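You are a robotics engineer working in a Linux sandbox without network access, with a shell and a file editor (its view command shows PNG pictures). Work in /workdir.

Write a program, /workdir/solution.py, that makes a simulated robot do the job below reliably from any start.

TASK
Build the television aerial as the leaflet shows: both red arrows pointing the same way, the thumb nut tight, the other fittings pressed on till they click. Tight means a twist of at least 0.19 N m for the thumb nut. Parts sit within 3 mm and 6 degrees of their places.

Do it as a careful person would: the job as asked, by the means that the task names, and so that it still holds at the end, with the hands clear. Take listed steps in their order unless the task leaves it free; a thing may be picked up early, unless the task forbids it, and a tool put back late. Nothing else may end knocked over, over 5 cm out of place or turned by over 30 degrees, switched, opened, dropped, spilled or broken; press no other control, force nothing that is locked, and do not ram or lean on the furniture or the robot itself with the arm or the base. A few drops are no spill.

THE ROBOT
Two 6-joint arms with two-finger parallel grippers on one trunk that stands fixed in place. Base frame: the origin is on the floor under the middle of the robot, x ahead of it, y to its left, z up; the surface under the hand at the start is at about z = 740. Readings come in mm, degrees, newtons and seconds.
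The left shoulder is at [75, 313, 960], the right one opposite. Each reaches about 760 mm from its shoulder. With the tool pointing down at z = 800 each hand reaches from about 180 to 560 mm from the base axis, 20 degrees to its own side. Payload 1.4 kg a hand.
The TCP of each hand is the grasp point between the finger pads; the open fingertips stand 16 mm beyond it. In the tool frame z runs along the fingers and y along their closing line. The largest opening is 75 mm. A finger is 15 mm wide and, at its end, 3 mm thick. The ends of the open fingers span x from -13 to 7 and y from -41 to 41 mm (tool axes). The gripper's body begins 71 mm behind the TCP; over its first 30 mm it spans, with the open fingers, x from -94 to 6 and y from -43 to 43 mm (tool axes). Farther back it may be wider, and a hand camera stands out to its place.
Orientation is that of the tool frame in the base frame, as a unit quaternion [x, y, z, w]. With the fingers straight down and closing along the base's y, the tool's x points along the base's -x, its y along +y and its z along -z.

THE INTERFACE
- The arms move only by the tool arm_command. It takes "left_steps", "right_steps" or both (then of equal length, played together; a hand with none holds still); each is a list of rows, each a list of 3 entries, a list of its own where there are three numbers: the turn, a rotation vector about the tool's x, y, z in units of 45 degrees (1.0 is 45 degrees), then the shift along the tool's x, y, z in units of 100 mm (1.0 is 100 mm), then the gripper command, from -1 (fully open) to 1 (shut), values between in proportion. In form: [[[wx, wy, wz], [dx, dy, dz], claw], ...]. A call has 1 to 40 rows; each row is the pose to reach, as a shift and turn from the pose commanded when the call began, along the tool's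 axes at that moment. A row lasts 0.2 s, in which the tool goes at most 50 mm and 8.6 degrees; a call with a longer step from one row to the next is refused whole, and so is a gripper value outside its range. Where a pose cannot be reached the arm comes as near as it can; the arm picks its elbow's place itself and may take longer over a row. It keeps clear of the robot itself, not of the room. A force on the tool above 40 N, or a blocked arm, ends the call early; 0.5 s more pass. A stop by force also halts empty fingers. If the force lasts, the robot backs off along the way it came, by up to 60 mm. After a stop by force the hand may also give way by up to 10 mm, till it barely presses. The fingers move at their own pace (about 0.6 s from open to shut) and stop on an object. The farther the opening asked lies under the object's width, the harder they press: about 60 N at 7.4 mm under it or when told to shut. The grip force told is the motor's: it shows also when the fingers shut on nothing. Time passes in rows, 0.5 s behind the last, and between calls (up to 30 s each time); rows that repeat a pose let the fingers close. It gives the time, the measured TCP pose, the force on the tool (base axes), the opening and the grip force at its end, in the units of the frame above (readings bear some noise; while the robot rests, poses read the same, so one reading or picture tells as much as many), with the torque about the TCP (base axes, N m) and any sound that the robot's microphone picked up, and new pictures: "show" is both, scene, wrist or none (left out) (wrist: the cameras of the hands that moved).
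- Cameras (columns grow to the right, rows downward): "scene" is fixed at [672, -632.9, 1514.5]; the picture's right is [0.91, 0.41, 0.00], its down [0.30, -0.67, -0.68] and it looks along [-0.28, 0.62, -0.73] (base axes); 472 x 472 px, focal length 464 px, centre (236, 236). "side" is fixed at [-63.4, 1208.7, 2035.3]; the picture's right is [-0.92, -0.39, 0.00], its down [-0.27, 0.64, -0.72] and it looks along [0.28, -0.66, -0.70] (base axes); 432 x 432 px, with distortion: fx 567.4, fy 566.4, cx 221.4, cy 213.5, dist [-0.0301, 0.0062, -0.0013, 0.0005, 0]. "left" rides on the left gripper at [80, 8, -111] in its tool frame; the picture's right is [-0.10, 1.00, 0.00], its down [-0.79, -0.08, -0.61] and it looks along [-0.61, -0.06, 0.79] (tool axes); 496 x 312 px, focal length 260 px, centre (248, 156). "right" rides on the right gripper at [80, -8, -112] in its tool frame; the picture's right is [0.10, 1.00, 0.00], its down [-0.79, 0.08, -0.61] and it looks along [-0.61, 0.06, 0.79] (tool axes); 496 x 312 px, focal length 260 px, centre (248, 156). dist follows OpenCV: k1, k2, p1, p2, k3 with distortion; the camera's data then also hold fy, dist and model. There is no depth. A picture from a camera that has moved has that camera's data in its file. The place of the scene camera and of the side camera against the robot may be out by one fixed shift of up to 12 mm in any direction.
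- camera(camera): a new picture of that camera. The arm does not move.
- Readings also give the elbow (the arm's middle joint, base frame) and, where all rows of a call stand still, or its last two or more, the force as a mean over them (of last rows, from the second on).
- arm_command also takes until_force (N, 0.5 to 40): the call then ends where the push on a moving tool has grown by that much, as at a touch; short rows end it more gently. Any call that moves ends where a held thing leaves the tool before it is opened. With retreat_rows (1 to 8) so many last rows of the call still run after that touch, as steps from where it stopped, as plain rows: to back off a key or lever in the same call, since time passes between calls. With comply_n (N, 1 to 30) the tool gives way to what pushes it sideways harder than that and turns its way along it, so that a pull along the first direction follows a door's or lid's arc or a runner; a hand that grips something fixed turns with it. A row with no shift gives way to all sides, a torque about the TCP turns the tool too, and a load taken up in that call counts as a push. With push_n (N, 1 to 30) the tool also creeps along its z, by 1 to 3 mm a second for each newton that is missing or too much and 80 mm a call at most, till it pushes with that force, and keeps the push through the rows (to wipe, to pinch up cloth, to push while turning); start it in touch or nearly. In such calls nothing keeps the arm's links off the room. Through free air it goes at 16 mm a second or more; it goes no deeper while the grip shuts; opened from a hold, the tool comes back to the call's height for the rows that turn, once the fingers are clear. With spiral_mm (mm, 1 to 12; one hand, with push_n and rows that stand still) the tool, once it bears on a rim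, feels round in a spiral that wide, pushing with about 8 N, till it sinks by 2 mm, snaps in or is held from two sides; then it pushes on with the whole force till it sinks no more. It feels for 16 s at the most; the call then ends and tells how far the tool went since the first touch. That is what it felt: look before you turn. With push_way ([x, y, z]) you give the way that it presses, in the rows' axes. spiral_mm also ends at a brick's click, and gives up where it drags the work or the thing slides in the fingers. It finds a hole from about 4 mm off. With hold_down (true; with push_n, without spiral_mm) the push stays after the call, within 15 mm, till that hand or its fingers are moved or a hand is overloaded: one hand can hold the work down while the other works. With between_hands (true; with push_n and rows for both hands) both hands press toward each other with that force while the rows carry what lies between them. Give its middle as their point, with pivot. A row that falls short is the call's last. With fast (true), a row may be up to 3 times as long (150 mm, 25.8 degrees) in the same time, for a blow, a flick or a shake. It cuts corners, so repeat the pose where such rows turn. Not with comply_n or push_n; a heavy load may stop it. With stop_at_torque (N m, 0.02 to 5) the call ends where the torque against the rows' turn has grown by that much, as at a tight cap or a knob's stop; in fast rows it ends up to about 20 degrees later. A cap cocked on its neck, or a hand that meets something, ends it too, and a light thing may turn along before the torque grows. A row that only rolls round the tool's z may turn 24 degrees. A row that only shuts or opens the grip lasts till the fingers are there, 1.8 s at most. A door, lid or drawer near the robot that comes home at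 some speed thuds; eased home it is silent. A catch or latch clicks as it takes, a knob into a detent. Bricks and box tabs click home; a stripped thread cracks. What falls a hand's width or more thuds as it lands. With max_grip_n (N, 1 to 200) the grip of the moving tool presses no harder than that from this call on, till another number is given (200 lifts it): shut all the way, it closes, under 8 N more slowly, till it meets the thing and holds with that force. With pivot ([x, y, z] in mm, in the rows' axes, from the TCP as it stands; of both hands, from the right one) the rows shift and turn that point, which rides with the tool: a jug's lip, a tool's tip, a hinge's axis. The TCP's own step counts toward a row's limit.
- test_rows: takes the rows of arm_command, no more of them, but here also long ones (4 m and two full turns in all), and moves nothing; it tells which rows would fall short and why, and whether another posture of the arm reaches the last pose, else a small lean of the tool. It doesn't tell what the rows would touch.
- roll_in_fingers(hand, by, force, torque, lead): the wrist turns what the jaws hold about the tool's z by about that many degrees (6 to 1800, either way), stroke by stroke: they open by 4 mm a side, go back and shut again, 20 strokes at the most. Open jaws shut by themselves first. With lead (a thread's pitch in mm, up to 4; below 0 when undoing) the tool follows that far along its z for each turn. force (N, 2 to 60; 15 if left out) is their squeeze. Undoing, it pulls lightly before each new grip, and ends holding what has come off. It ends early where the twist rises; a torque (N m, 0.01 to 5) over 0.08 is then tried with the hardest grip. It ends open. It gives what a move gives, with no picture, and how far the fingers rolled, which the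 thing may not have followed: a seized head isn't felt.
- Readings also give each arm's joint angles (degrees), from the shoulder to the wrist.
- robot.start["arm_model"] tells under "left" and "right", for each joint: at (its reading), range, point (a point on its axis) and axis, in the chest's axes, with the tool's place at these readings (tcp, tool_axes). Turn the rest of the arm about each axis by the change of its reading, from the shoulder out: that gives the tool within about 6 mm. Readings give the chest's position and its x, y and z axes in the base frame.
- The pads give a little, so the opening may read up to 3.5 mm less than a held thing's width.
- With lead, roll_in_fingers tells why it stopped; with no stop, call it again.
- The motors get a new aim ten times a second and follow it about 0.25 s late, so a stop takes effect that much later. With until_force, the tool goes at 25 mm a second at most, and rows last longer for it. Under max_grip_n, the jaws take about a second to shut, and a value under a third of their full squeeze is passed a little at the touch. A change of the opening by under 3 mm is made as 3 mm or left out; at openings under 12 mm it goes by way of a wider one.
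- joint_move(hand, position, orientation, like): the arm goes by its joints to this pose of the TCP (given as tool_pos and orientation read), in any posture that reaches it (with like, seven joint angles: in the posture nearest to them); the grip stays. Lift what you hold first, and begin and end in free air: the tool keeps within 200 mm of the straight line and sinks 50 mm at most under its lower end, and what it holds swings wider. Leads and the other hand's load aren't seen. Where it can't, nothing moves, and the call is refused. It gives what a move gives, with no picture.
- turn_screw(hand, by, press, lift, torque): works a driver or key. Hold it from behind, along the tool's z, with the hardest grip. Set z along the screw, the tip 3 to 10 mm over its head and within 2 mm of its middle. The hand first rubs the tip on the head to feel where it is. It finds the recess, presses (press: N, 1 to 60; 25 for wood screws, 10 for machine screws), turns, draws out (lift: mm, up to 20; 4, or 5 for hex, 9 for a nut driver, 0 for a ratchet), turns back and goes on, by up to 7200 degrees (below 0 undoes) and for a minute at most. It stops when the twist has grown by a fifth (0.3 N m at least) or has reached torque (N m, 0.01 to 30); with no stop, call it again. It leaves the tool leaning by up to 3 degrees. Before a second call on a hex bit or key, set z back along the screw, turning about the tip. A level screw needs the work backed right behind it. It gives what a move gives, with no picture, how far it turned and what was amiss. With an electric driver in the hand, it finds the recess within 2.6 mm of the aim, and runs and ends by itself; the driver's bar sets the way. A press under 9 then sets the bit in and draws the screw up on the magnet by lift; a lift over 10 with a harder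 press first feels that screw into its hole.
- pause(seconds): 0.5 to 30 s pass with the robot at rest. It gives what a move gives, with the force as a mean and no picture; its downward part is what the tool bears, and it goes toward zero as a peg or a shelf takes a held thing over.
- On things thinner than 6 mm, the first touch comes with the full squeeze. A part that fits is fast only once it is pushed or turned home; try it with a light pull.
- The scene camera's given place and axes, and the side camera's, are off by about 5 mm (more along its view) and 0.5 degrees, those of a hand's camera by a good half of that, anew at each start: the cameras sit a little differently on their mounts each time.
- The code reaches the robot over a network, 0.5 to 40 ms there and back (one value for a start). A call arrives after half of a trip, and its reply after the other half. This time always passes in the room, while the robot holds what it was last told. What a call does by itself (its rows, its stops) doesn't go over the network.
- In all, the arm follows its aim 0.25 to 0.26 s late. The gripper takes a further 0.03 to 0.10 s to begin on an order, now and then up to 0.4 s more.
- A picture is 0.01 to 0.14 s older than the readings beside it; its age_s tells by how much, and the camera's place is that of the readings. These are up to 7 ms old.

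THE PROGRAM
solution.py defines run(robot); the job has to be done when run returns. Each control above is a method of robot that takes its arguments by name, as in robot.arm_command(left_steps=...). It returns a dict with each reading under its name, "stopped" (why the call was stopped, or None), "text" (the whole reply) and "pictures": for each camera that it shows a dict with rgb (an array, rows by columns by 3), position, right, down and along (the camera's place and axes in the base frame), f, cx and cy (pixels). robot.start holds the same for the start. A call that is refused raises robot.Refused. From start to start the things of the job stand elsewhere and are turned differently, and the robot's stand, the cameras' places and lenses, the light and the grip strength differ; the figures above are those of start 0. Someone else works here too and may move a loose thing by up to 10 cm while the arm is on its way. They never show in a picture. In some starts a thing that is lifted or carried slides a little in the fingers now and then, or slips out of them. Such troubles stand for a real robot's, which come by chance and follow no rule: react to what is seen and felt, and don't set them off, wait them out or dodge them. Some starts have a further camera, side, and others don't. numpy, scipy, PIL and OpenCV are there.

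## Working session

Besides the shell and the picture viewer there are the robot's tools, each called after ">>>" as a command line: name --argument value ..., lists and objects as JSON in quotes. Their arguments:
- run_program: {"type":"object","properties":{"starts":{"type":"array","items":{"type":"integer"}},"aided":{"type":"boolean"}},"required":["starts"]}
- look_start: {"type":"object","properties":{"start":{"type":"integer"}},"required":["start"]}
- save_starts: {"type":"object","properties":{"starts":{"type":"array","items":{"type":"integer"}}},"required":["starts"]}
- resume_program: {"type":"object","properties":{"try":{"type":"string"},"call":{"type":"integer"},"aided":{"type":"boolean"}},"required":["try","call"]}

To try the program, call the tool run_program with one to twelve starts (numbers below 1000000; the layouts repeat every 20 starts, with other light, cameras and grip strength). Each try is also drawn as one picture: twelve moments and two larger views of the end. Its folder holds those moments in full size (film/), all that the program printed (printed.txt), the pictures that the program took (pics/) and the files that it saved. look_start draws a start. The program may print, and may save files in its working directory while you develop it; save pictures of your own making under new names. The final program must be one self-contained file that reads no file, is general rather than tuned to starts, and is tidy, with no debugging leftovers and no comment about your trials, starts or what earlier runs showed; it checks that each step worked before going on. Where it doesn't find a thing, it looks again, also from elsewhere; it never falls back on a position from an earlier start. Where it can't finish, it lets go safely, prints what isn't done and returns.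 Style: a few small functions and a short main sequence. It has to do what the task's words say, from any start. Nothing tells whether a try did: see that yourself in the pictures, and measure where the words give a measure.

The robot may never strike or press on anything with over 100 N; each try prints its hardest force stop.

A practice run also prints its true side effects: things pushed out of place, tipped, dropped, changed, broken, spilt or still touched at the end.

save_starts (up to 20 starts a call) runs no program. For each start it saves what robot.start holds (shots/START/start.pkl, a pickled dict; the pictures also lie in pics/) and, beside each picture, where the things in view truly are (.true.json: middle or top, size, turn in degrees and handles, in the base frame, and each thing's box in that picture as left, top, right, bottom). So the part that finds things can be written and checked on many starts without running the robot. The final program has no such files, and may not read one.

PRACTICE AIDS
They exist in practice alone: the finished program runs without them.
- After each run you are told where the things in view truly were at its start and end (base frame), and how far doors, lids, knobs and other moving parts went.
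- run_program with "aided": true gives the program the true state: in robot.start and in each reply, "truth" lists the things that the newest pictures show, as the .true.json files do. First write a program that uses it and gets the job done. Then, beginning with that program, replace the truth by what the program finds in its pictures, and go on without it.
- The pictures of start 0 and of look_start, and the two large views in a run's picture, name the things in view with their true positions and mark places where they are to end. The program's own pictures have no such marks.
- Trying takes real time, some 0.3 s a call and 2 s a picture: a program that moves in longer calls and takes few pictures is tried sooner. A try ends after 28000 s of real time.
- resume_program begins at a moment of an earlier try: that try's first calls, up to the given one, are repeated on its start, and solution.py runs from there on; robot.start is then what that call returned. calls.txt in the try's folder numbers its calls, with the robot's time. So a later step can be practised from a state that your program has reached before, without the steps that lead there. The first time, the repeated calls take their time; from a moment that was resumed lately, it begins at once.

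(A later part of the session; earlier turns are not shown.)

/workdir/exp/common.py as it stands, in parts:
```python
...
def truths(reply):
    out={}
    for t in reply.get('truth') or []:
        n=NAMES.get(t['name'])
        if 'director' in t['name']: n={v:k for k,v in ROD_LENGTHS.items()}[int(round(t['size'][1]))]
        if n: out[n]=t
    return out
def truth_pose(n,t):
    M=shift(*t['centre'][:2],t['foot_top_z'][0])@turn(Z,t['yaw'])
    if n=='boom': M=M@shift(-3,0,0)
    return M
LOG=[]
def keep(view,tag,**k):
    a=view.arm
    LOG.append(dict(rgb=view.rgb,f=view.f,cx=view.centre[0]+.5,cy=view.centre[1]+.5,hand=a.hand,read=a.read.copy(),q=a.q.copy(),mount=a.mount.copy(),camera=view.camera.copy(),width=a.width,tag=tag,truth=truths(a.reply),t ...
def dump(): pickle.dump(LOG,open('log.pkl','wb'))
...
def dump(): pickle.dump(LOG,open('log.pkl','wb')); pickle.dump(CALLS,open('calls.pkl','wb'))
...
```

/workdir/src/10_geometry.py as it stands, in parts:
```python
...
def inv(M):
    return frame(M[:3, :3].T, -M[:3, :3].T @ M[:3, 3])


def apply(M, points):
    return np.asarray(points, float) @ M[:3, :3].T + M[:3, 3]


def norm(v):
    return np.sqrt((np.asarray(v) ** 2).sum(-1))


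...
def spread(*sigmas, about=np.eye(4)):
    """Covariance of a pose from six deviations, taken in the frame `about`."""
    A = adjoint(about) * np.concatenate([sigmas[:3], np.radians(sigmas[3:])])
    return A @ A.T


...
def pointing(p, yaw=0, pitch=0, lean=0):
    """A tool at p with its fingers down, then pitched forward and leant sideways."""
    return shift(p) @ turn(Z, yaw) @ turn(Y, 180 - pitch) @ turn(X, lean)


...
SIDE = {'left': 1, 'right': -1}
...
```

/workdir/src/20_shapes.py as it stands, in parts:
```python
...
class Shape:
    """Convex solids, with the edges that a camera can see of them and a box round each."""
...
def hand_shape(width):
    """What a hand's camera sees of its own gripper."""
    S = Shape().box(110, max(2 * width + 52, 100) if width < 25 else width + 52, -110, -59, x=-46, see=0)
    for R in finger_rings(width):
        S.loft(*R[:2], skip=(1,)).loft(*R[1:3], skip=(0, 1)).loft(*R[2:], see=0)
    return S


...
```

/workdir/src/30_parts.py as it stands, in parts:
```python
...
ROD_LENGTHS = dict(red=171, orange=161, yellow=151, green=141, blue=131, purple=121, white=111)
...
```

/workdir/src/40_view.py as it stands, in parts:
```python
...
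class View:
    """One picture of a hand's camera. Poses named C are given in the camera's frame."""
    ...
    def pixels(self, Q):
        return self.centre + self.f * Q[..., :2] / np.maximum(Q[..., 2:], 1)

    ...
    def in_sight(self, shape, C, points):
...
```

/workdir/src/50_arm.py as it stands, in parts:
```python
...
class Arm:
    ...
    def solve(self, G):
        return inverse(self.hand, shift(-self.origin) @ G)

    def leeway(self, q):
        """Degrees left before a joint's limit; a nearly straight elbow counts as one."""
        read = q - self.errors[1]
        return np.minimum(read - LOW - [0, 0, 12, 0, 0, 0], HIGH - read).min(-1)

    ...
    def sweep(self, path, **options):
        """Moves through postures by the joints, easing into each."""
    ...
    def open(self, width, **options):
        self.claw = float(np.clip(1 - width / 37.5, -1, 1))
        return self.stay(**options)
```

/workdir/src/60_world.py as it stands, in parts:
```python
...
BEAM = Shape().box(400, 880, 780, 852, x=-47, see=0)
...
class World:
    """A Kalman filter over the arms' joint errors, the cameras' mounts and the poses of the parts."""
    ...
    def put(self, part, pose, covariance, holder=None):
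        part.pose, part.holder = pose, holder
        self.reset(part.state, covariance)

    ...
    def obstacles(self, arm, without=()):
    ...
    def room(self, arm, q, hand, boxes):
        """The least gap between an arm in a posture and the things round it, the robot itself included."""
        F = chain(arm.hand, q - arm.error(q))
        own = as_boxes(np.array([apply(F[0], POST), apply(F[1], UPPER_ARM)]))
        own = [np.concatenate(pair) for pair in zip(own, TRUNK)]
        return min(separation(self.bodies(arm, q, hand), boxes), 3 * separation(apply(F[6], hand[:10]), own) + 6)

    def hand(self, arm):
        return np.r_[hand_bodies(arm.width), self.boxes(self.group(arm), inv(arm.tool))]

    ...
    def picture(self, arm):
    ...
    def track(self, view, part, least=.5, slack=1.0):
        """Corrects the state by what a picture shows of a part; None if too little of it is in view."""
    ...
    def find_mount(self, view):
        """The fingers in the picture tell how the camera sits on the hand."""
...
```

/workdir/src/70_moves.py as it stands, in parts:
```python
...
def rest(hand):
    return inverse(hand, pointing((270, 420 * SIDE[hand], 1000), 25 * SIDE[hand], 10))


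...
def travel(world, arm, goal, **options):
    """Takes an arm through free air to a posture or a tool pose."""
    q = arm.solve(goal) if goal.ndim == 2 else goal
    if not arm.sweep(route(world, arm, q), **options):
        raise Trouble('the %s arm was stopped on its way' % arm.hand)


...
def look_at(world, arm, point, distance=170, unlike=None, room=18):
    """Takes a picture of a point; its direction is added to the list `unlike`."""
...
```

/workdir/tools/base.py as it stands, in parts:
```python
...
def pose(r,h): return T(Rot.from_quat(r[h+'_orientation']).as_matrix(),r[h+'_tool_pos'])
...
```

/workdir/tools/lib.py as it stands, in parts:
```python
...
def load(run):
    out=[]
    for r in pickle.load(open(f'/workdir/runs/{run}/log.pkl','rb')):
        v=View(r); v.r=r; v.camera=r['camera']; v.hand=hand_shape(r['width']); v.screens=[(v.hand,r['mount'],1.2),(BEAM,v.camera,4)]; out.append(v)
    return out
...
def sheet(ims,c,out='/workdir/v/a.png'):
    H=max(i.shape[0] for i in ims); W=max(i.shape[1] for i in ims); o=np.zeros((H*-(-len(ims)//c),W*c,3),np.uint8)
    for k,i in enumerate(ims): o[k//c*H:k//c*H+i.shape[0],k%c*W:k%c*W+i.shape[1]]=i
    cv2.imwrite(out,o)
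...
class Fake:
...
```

View /workdir/start0/pics/000_scene.png

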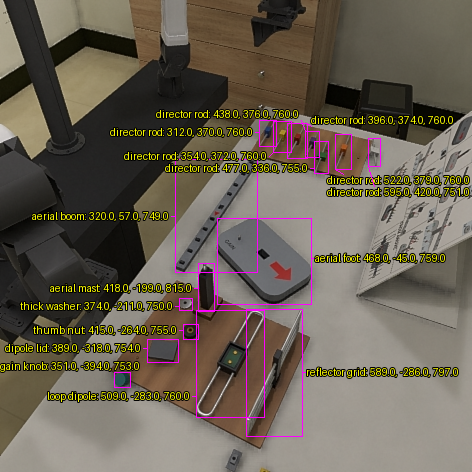

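```bash
cd /workdir && cat exp/data.py && cat > /tmp/a.py <<'E'
exec(open('/workdir/tools/lib.py').read())
L=pickle.load(open('/workdir/runs/008_start3/log.pkl','rb'))
print(len(L),L[0].keys())
print([(k,r.get('tag'),r['hand']) for k,r in enumerate(L)][:30])
ims=[np.ascontiguousarray(r['rgb'][::-1,::-1,::-1]) for r in L[:12]]
sheet(ims,3)
E
python /tmp/a.py
```

```text
def run(robot):
    try:
        w,th=aided_start(robot)
        L,R=w.arms
        for a,names in ((L,['boom','yellow','red','green','white','blue']),(R,['mast','washer','nut','knob','lid','dipole','reflector'])):
            for n in names:
                if n not in th: continue
                p=w.parts[n]; c=np.array(th[n]['centre'],float)
                pts=[apply(p.pose,[x,0,12]) for x in (-150,-80,0,80,150)] if n=='boom' else [c+[0,0,50],c-[0,0,30]] if n=='mast' else [c]
                for pt in pts:
                    dirs=[]
                    for k in range(1 if n=='boom' else 2 if a is L else 3 if n=='mast' else 4):
                        v=look_at(w,a,pt,165,dirs)
                        if v: keep(v,n)
            v=look_at(w,a,w.parts['foot'].pose[:3,3]+[0,0,30],200); w.track(v,w.parts['foot']); keep(v,'foot')
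            s=SIDE[a.hand]; y=th['red' if a is L else 'dipole']['centre'][1] if ('red' if a is L else 'dipole') in th else 330*s
            for x,pitch in ((280,-15),(330,0),(420,10)):
                travel(w,a,pointing((x,y,980),0,pitch),show=True); keep(w.picture(a),'survey')
            G=pointing((350,300*s,930),0,10); travel(w,a,G); a.settle(G); e=[]
            for d in ((1,0,0),(1,0,0),(-1,0,0),(-1,0,0),(0,1,0),(0,-1,0),(0,0,-1),(0,0,-10),(0,0,-10),(.5,.5,0),(0,0,-5),(0,0,20),(0,0,-20)):
                G=shift(d)@G; a.line(G,hold=1); e.append(a.tool[:3,3]-G[:3,3])
            print(np.array(e).T)
            travel(w,a,rest(a.hand))
    finally: dump()
65 dict_keys(['rgb', 'f', 'cx', 'cy', 'hand', 'read', 'q', 'mount', 'camera', 'width', 'tag', 'truth', 't', 'quality'])
[(0, 'foot', 'left'), (1, 'foot', 'left'), (2, 'foot', 'left'), (3, 'foot', 'left'), (4, 'foot', 'left'), (5, 'foot', 'left'), (6, 'foot', 'right'), (7, 'foot', 'right'), (8, 'foot', 'right'), (9, 'foot', 'right'), (10, 'foot', 'right'), (11, 'foot', 'right'), (12, 'boom', 'left'), (13, 'boom', 'left'), (14, 'boom', 'left'), (15, 'boom', 'left'), (16, 'boom', 'left'), (17, 'yellow', 'left'), (18, 'yellow', 'left'), (19, 'red', 'left'), (20, 'red', 'left'), (21, 'green', 'left'), (22, 'green', 'left'), (23, 'white', 'left'), (24, 'white', 'left'), (25, 'blue', 'left'), (26, 'blue', 'left'), (27, 'foot', 'left'), (28, 'survey', 'left'), (29, 'survey', 'left')]
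```

View /workdir/v/a.png

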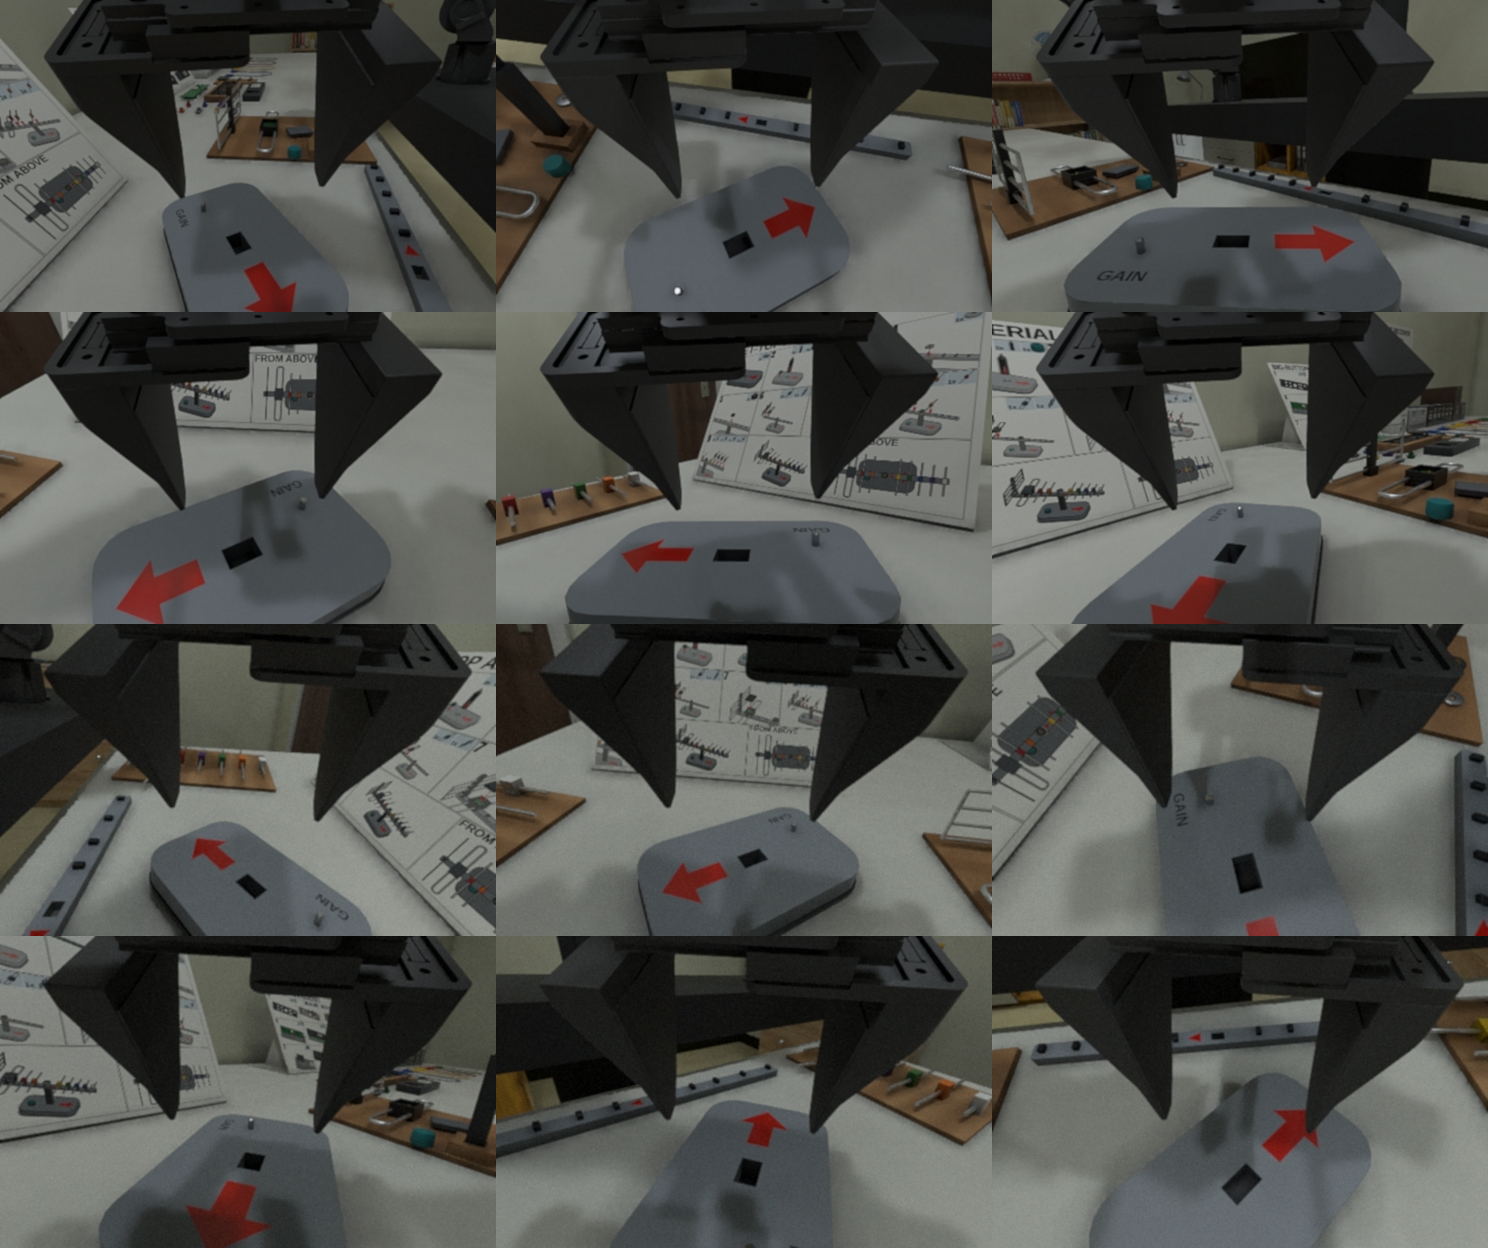

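```bash
cd /workdir && cat > /tmp/a.py <<'E'
exec(open('/workdir/tools/lib.py').read())
ims=[]
for run in ('008_start3','008_start4'):
    L=pickle.load(open(f'/workdir/runs/{run}/log.pkl','rb'))
    ims+=[np.ascontiguousarray(r['rgb'][::-1,::-1,::-1]) for r in L if r['tag']=='survey']
sheet(ims,3)
E
python /tmp/a.py
```

```text
(no output)
```

View /workdir/v/a.png

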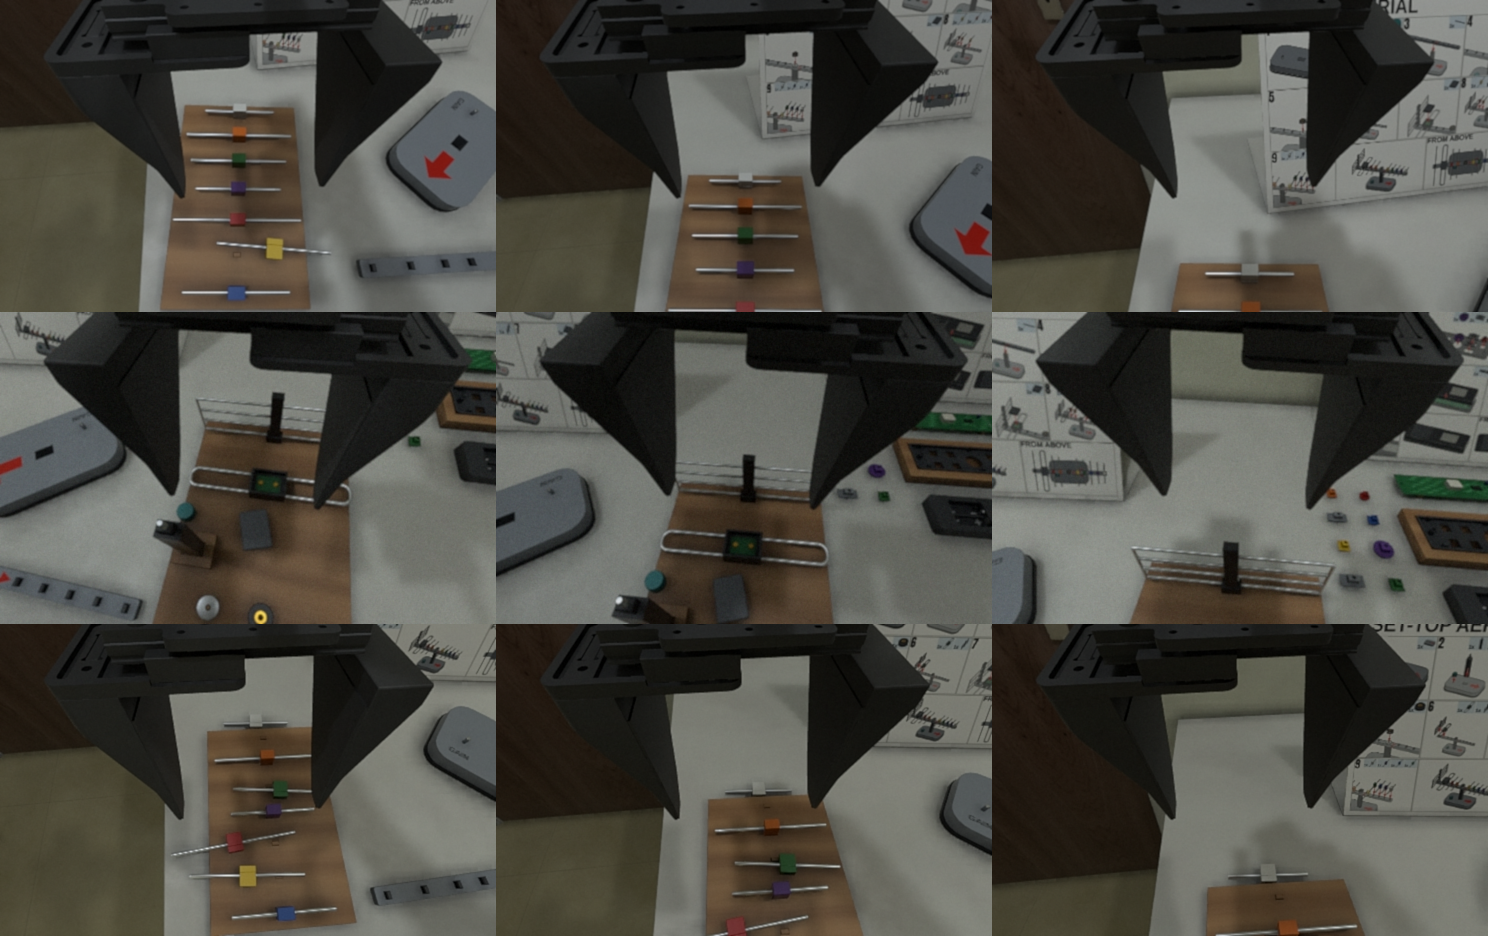

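```bash
cd /workdir && cat > /tmp/a.py <<'E'
exec(open('/workdir/tools/lib.py').read())
w=World(Fake()); L,R=w.arms
for z in (940,970,1000,1030):
    print(z,[(x,min([p for p in range(-60,60,2) if L.leeway(L.solve(pointing((x,300,z),0,p)))>5],default=None)) for x in range(200,520,40)])
def cover(poses):
    xs,ys=np.meshgrid(np.arange(160,720,20),np.arange(-100,600,20),indexing='ij'); P=np.c_[xs.ravel(),ys.ravel(),0*xs.ravel()+755.]
    n=0
    for G in poses:
        q=L.solve(G); print(q.round(),L.leeway(q).round(),w.room(L,q,w.hand(L),w.obstacles(L)).round() if hasattr(w.room(L,q,w.hand(L),w.obstacles(L)),'round') else 40)
        v=View(dict(rgb=np.zeros((312,496,3)),f=259.5,cx=248,cy=156)); cam=G@L.mount
        v.screens=[(hand_shape(75),L.mount,3),(BEAM,cam,4)]
        ok=v.in_sight(Shape(),inv(cam),P); uv=v.pixels(apply(inv(cam),P)); ok&=((uv>15)&(uv<v.size-15)).all(1)&(norm(P-cam[:3,3])<480)
        n=n+ok
    for x,r in list(zip(xs[:,0],n.reshape(xs.shape)))[::-1]: print(x,''.join(str(k) if k else '.' for k in r[::-1]))
cover([pointing(*a) for a in [((250,440,960),0,-15),((250,280,960),0,-15),((250,110,960),0,-15),((370,90,960),0,-5),((380,270,960),0,-8),((370,440,960),0,-5)]])
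E
python /tmp/a.py
```

```text
940 [(200, -26), (240, -24), (280, -20), (320, -16), (360, -12), (400, -8), (440, -2), (480, 2)]
970 [(200, -12), (240, -12), (280, -12), (320, -10), (360, -6), (400, -2), (440, 2), (480, 6)]
1000 [(200, 2), (240, -2), (280, -2), (320, -2), (360, 0), (400, 4), (440, 6), (480, 12)]
1030 [(200, 14), (240, 8), (280, 6), (320, 6), (360, 6), (400, 10), (440, 12), (480, 16)]
[ 27.  12. 100.  81.  -7.  26.] 7.0 40
[ -4.   6. 107.  82.   1.  -4.] 6.0 40
[-35.  18.  93.  82.   8. -34.] 6.0 36.0
[-30.  37.  61.  86.   2. -30.] 2.0 40
[-4. 28. 75. 84.  1. -4.] 4.0 40
[21. 29. 74. 82. -2. 21.] 6.0 40
700 ...................................
680 ...................................
660 ...................................
640 ...................................
620 ...11111111111......11111111111....
600 ...1111111112111111112111111111....
580 ...1111111112111111112111111111....
560 ...221111111221111111111111111.....
540 ..1122111111322111121111111121.....
520 .11122211112322211222111111222.....
500 .111222221222222232222111222221...1
480 1111222222221223333222112222221..11
460 12112222223212333333222222222211111
440 11223333333434444444434333333212111
420 11333333334654444444544433333222111
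400 12333333344564444444544333333222111
380 22234433344455444445554333344321111
360 22234443344455544455553333444321112
340 12223334344444446555544344444321122
320 11112222233333344544333333343221222
300 12112222222222333333123322222122111
280 12222222223333333333333322222222111
260 11222222223333333333333322222222111
240 11222222223333333333333222222221111
220 11222222222333333333333222222221111
200 11222222222333333333332222222211111
180 .1111111122222222233332222222211111
160 ...........111111112211111112111111
```

```bash
cd /workdir && cat > exp/d2.py <<'E'
def run(robot):
    try:
        w=World(robot); L,R=w.arms; th=truths(robot.start)
        for a in w.arms:
            v=w.picture(a); w.find_mount(v); keep(v,'start')
        for a in w.arms: travel(w,a,rest(a.hand))
        for a in w.arms:
            s=SIDE[a.hand]
            for x,y,p in ((250,450,-18),(250,280,-18),(255,100,-18),(390,100,0),(410,280,0),(410,450,0)):
                q=a.solve(pointing((x,y*s,950),0,p))
                if not a.sweep([a.q,q],show=True): print('short',a.hand,x,y,(a.q-q).round(1))
                v=w.picture(a); w.find_mount(v); keep(v,'survey'); th.update(truths(a.reply))
            travel(w,a,rest(a.hand))
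        for n,t in th.items(): w.put(w.parts[n],truth_pose(n,t),spread(.4,.4,.2,.05,.05,.4) if n=='foot' else spread(1.5,1.5,.3,.3,.3,1))
        foot=w.parts['foot']
        for a in w.arms:
            dirs=[]
            for k in range(3):
                v=look_at(w,a,foot.pose[:3,3]+[0,0,30],260 if k<2 else 200,dirs,room=40 if k<2 else 25) if 0 else look_at(w,a,foot.pose[:3,3]+[0,0,30],260 if k<2 else 200,dirs,room=35 if k<2 else 25)
                if v: q=w.track(v,foot); keep(v,'foot',quality=q)
            for n in ([c for c in ROD_LENGTHS if c in th and th[c]['tilt']]+['white','orange'][th['orange']['tilt']==0:][:1] if a is L else ['knob','lid','washer','nut','dipole']):
                dirs=[]
                for k in range(2 if th[n]['tilt'] or n=='knob' else 1):
                    v=look_at(w,a,np.array(th[n]['centre'],float),170,dirs,room=25)
                    if v: keep(v,n)
            travel(w,a,rest(a.hand))
        LOG[0]['all']=th
    finally: dump()
E
./mk d2
```

```text
(no output)
```

>>> run_program --starts '[20,21,26,27]' --aided true

```text
start 20: the program ran to its end; ended at 102 s after 36 calls; force stops 0; side effects: none; picture: runs/025_start20/film.png
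truly, at the start (base frame, mm): aerial foot middle [468.0, -45.0, 759.0], turned -29.0 degrees; aerial boom middle [320.0, 57.0, 749.0], turned -90.0 degrees; thick washer middle [374.0, -211.0, 750.0], turned -1.0 degrees; aerial mast middle [418.0, -199.0, 815.0], turned -92.0 degrees; gain knob middle [351.0, -394.0, 753.0], turned -172.0 degrees; thumb nut middle [415.0, -264.0, 755.0], turned -33.0 degrees; reflector grid middle [589.0, -286.0, 797.0], turned -2.0 degrees; loop dipole middle [509.0, -283.0, 760.0], turned -2.0 degrees; dipole lid middle [389.0, -318.0, 754.0], turned 106.0 degrees; director rod middle [396.0, 374.0, 760.0], turned 2.0 degrees; director rod middle [522.0, 379.0, 760.0], turned 2.0 degrees; director rod middle [354.0, 372.0, 760.0], turned 2.0 degrees; director rod middle [477.0, 336.0, 755.0], turned 4.0 degrees; director rod middle [312.0, 370.0, 760.0], turned 2.0 degrees; director rod middle [438.0, 376.0, 760.0], turned 2.0 degrees; director rod middle [595.0, 420.0, 751.0], turned 4.0 degrees
truly, at the end (base frame, mm): aerial foot middle [468.0, -45.0, 759.0], turned -29.0 degrees; aerial boom middle [320.0, 57.0, 749.0], turned -90.0 degrees; thick washer middle [374.0, -211.0, 750.0], turned -1.0 degrees; aerial mast middle [418.0, -199.0, 815.0], turned -92.0 degrees; gain knob middle [351.0, -394.0, 753.0], turned -172.0 degrees; thumb nut middle [415.0, -264.0, 755.0], turned -33.0 degrees; reflector grid middle [589.0, -286.0, 797.0], turned -2.0 degrees; loop dipole middle [509.0, -283.0, 760.0], turned -2.0 degrees; dipole lid middle [389.0, -318.0, 754.0], turned 106.0 degrees; director rod middle [396.0, 374.0, 760.0], turned 2.0 degrees; director rod middle [522.0, 379.0, 760.0], turned 2.0 degrees; director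 rod middle [354.0, 372.0, 760.0], turned 2.0 degrees; director rod middle [477.0, 336.0, 755.0], turned 4.0 degrees; director rod middle [312.0, 370.0, 760.0], turned 2.0 degrees; director rod middle [438.0, 376.0, 760.0], turned 2.0 degrees; director rod middle [595.0, 420.0, 751.0], turned 4.0 degrees

start 21: the program ran to its end; ended at 101 s after 36 calls; force stops 0; side effects: none; picture: runs/025_start21/film.png
truly, at the start (base frame, mm): aerial foot middle [505.0, 102.0, 759.0], turned 85.0 degrees; aerial boom middle [358.0, 111.0, 749.0], turned -83.0 degrees; thick washer middle [379.0, -173.0, 750.0], turned 90.0 degrees; aerial mast middle [439.0, -143.0, 815.0], turned -90.0 degrees; gain knob middle [369.0, -130.0, 756.0], turned -44.0 degrees; thumb nut middle [379.0, -233.0, 755.0], turned 90.0 degrees; reflector grid middle [614.0, -224.0, 797.0], turned 0.0 degrees; loop dipole middle [534.0, -224.0, 760.0], turned 0.0 degrees; dipole lid middle [449.0, -263.0, 754.0], turned 0.0 degrees; director rod middle [449.0, 437.0, 755.0], turned 180.0 degrees; director rod middle [573.0, 455.0, 760.0], turned 0.0 degrees; director rod middle [405.0, 456.0, 760.0], turned 0.0 degrees; director rod middle [531.0, 455.0, 760.0], turned 0.0 degrees; director rod middle [363.0, 456.0, 760.0], turned 0.0 degrees; director rod middle [489.0, 456.0, 760.0], turned 0.0 degrees; director rod middle [653.0, 455.0, 748.0], turned -50.0 degrees
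truly, at the end (base frame, mm): aerial foot middle [505.0, 102.0, 759.0], turned 85.0 degrees; aerial boom middle [358.0, 111.0, 749.0], turned -83.0 degrees; thick washer middle [379.0, -173.0, 750.0], turned 90.0 degrees; aerial mast middle [439.0, -143.0, 815.0], turned -90.0 degrees; gain knob middle [369.0, -130.0, 756.0], turned -44.0 degrees; thumb nut middle [379.0, -233.0, 755.0], turned 90.0 degrees; reflector grid middle [614.0, -224.0, 797.0], turned 0.0 degrees; loop dipole middle [534.0, -224.0, 760.0], turned 0.0 degrees; dipole lid middle [449.0, -263.0, 754.0], turned 0.0 degrees; director rod middle [449.0, 437.0, 755.0], turned 180.0 degrees; director rod middle [573.0, 455.0, 760.0], turned 0.0 degrees; director rod middle [405.0, 456.0, 760.0], turned 0.0 degrees; director rod middle [531.0, 455.0, 760.0], turned 0.0 degrees; director rod middle [363.0, 456.0, 760.0], turned 0.0 degrees; director rod middle [489.0, 456.0, 760.0], turned 0.0 degrees; director rod middle [653.0, 455.0, 748.0], turned -50.0 degrees

start 26: the program ran to its end; ended at 89 s after 34 calls; force stops 0; side effects: none; picture: runs/025_start26/film.png
truly, at the start (base frame, mm): aerial foot middle [452.0, 180.0, 759.0], turned 176.0 degrees; aerial boom middle [264.0, 116.0, 749.0], turned -86.0 degrees; thick washer middle [286.0, -168.0, 750.0], turned 89.0 degrees; aerial mast middle [346.0, -139.0, 815.0], turned -91.0 degrees; gain knob middle [340.0, -351.0, 752.0], turned 90.0 degrees; thumb nut middle [284.0, -228.0, 755.0], turned 89.0 degrees; reflector grid middle [520.0, -223.0, 797.0], turned -1.0 degrees; loop dipole middle [440.0, -221.0, 760.0], turned -1.0 degrees; dipole lid middle [376.0, -234.0, 754.0], turned -124.0 degrees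; director rod middle [335.0, 429.0, 760.0], turned 1.0 degrees; director rod middle [461.0, 432.0, 760.0], turned 1.0 degrees; director rod middle [293.0, 428.0, 760.0], turned 1.0 degrees; director rod middle [419.0, 431.0, 760.0], turned 1.0 degrees; director rod middle [251.0, 427.0, 760.0], turned 1.0 degrees; director rod middle [377.0, 430.0, 760.0], turned 1.0 degrees; director rod middle [535.0, 502.0, 751.0], turned -27.0 degrees
truly, at the end (base frame, mm): aerial foot middle [466.0, 105.0, 759.0], turned 177.0 degrees; aerial boom middle [264.0, 116.0, 749.0], turned -86.0 degrees; thick washer middle [286.0, -168.0, 750.0], turned 89.0 degrees; aerial mast middle [346.0, -139.0, 815.0], turned -91.0 degrees; gain knob middle [340.0, -351.0, 752.0], turned 90.0 degrees; thumb nut middle [284.0, -228.0, 755.0], turned 89.0 degrees; reflector grid middle [520.0, -223.0, 797.0], turned -1.0 degrees; loop dipole middle [440.0, -221.0, 760.0], turned -1.0 degrees; dipole lid middle [376.0, -234.0, 754.0], turned -124.0 degrees; director rod middle [335.0, 429.0, 760.0], turned 1.0 degrees; director rod middle [461.0, 432.0, 760.0], turned 1.0 degrees; director rod middle [293.0, 428.0, 760.0], turned 1.0 degrees; director rod middle [419.0, 431.0, 760.0], turned 1.0 degrees; director rod middle [251.0, 427.0, 760.0], turned 1.0 degrees; director rod middle [377.0, 430.0, 760.0], turned 1.0 degrees; director rod middle [535.0, 502.0, 751.0], turned -27.0 degrees

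start 27: the program ran to its end; ended at 106 s after 38 calls; force stops 0; side effects: none; picture: runs/025_start27/film.png
truly, at the start (base frame, mm): aerial foot middle [487.0, 31.0, 759.0], turned 67.0 degrees; aerial boom middle [321.0, -43.0, 749.0], turned -89.0 degrees; thick washer middle [345.0, -400.0, 750.0], turned 76.0 degrees; aerial mast middle [380.0, -298.0, 815.0], turned -90.0 degrees; gain knob middle [270.0, -463.0, 752.0], turned 94.0 degrees; thumb nut middle [409.0, -346.0, 755.0], turned -14.0 degrees; reflector grid middle [555.0, -378.0, 797.0], turned 0.0 degrees; loop dipole middle [467.0, -420.0, 760.0], turned 176.0 degrees; dipole lid middle [397.0, -442.0, 754.0], turned 10.0 degrees; director rod middle [394.0, 297.0, 760.0], turned -8.0 degrees; director rod middle [519.0, 280.0, 760.0], turned -8.0 degrees; director rod middle [362.0, 349.0, 755.0], turned 178.0 degrees; director rod middle [477.0, 286.0, 760.0], turned -8.0 degrees; director rod middle [289.0, 334.0, 753.0], turned 172.0 degrees; director rod middle [435.0, 291.0, 760.0], turned -8.0 degrees; director rod middle [611.0, 360.0, 747.0], turned -141.0 degrees
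truly, at the end (base frame, mm): aerial foot middle [487.0, 31.0, 759.0], turned 67.0 degrees; aerial boom middle [321.0, -43.0, 749.0], turned -89.0 degrees; thick washer middle [345.0, -400.0, 750.0], turned 76.0 degrees; aerial mast middle [380.0, -298.0, 815.0], turned -90.0 degrees; gain knob middle [270.0, -463.0, 752.0], turned 94.0 degrees; thumb nut middle [409.0, -346.0, 755.0], turned -14.0 degrees; reflector grid middle [555.0, -378.0, 797.0], turned 0.0 degrees; loop dipole middle [467.0, -420.0, 760.0], turned 176.0 degrees; dipole lid middle [397.0, -442.0, 754.0], turned 10.0 degrees; director rod middle [394.0, 297.0, 760.0], turned -8.0 degrees; director rod middle [519.0, 280.0, 760.0], turned -8.0 degrees; director rod middle [362.0, 349.0, 755.0], turned 178.0 degrees; director rod middle [477.0, 286.0, 760.0], turned -8.0 degrees; director rod middle [289.0, 334.0, 753.0], turned 172.0 degrees; director rod middle [435.0, 291.0, 760.0], turned -8.0 degrees; director rod middle [611.0, 360.0, 747.0], turned -141.0 degrees
```

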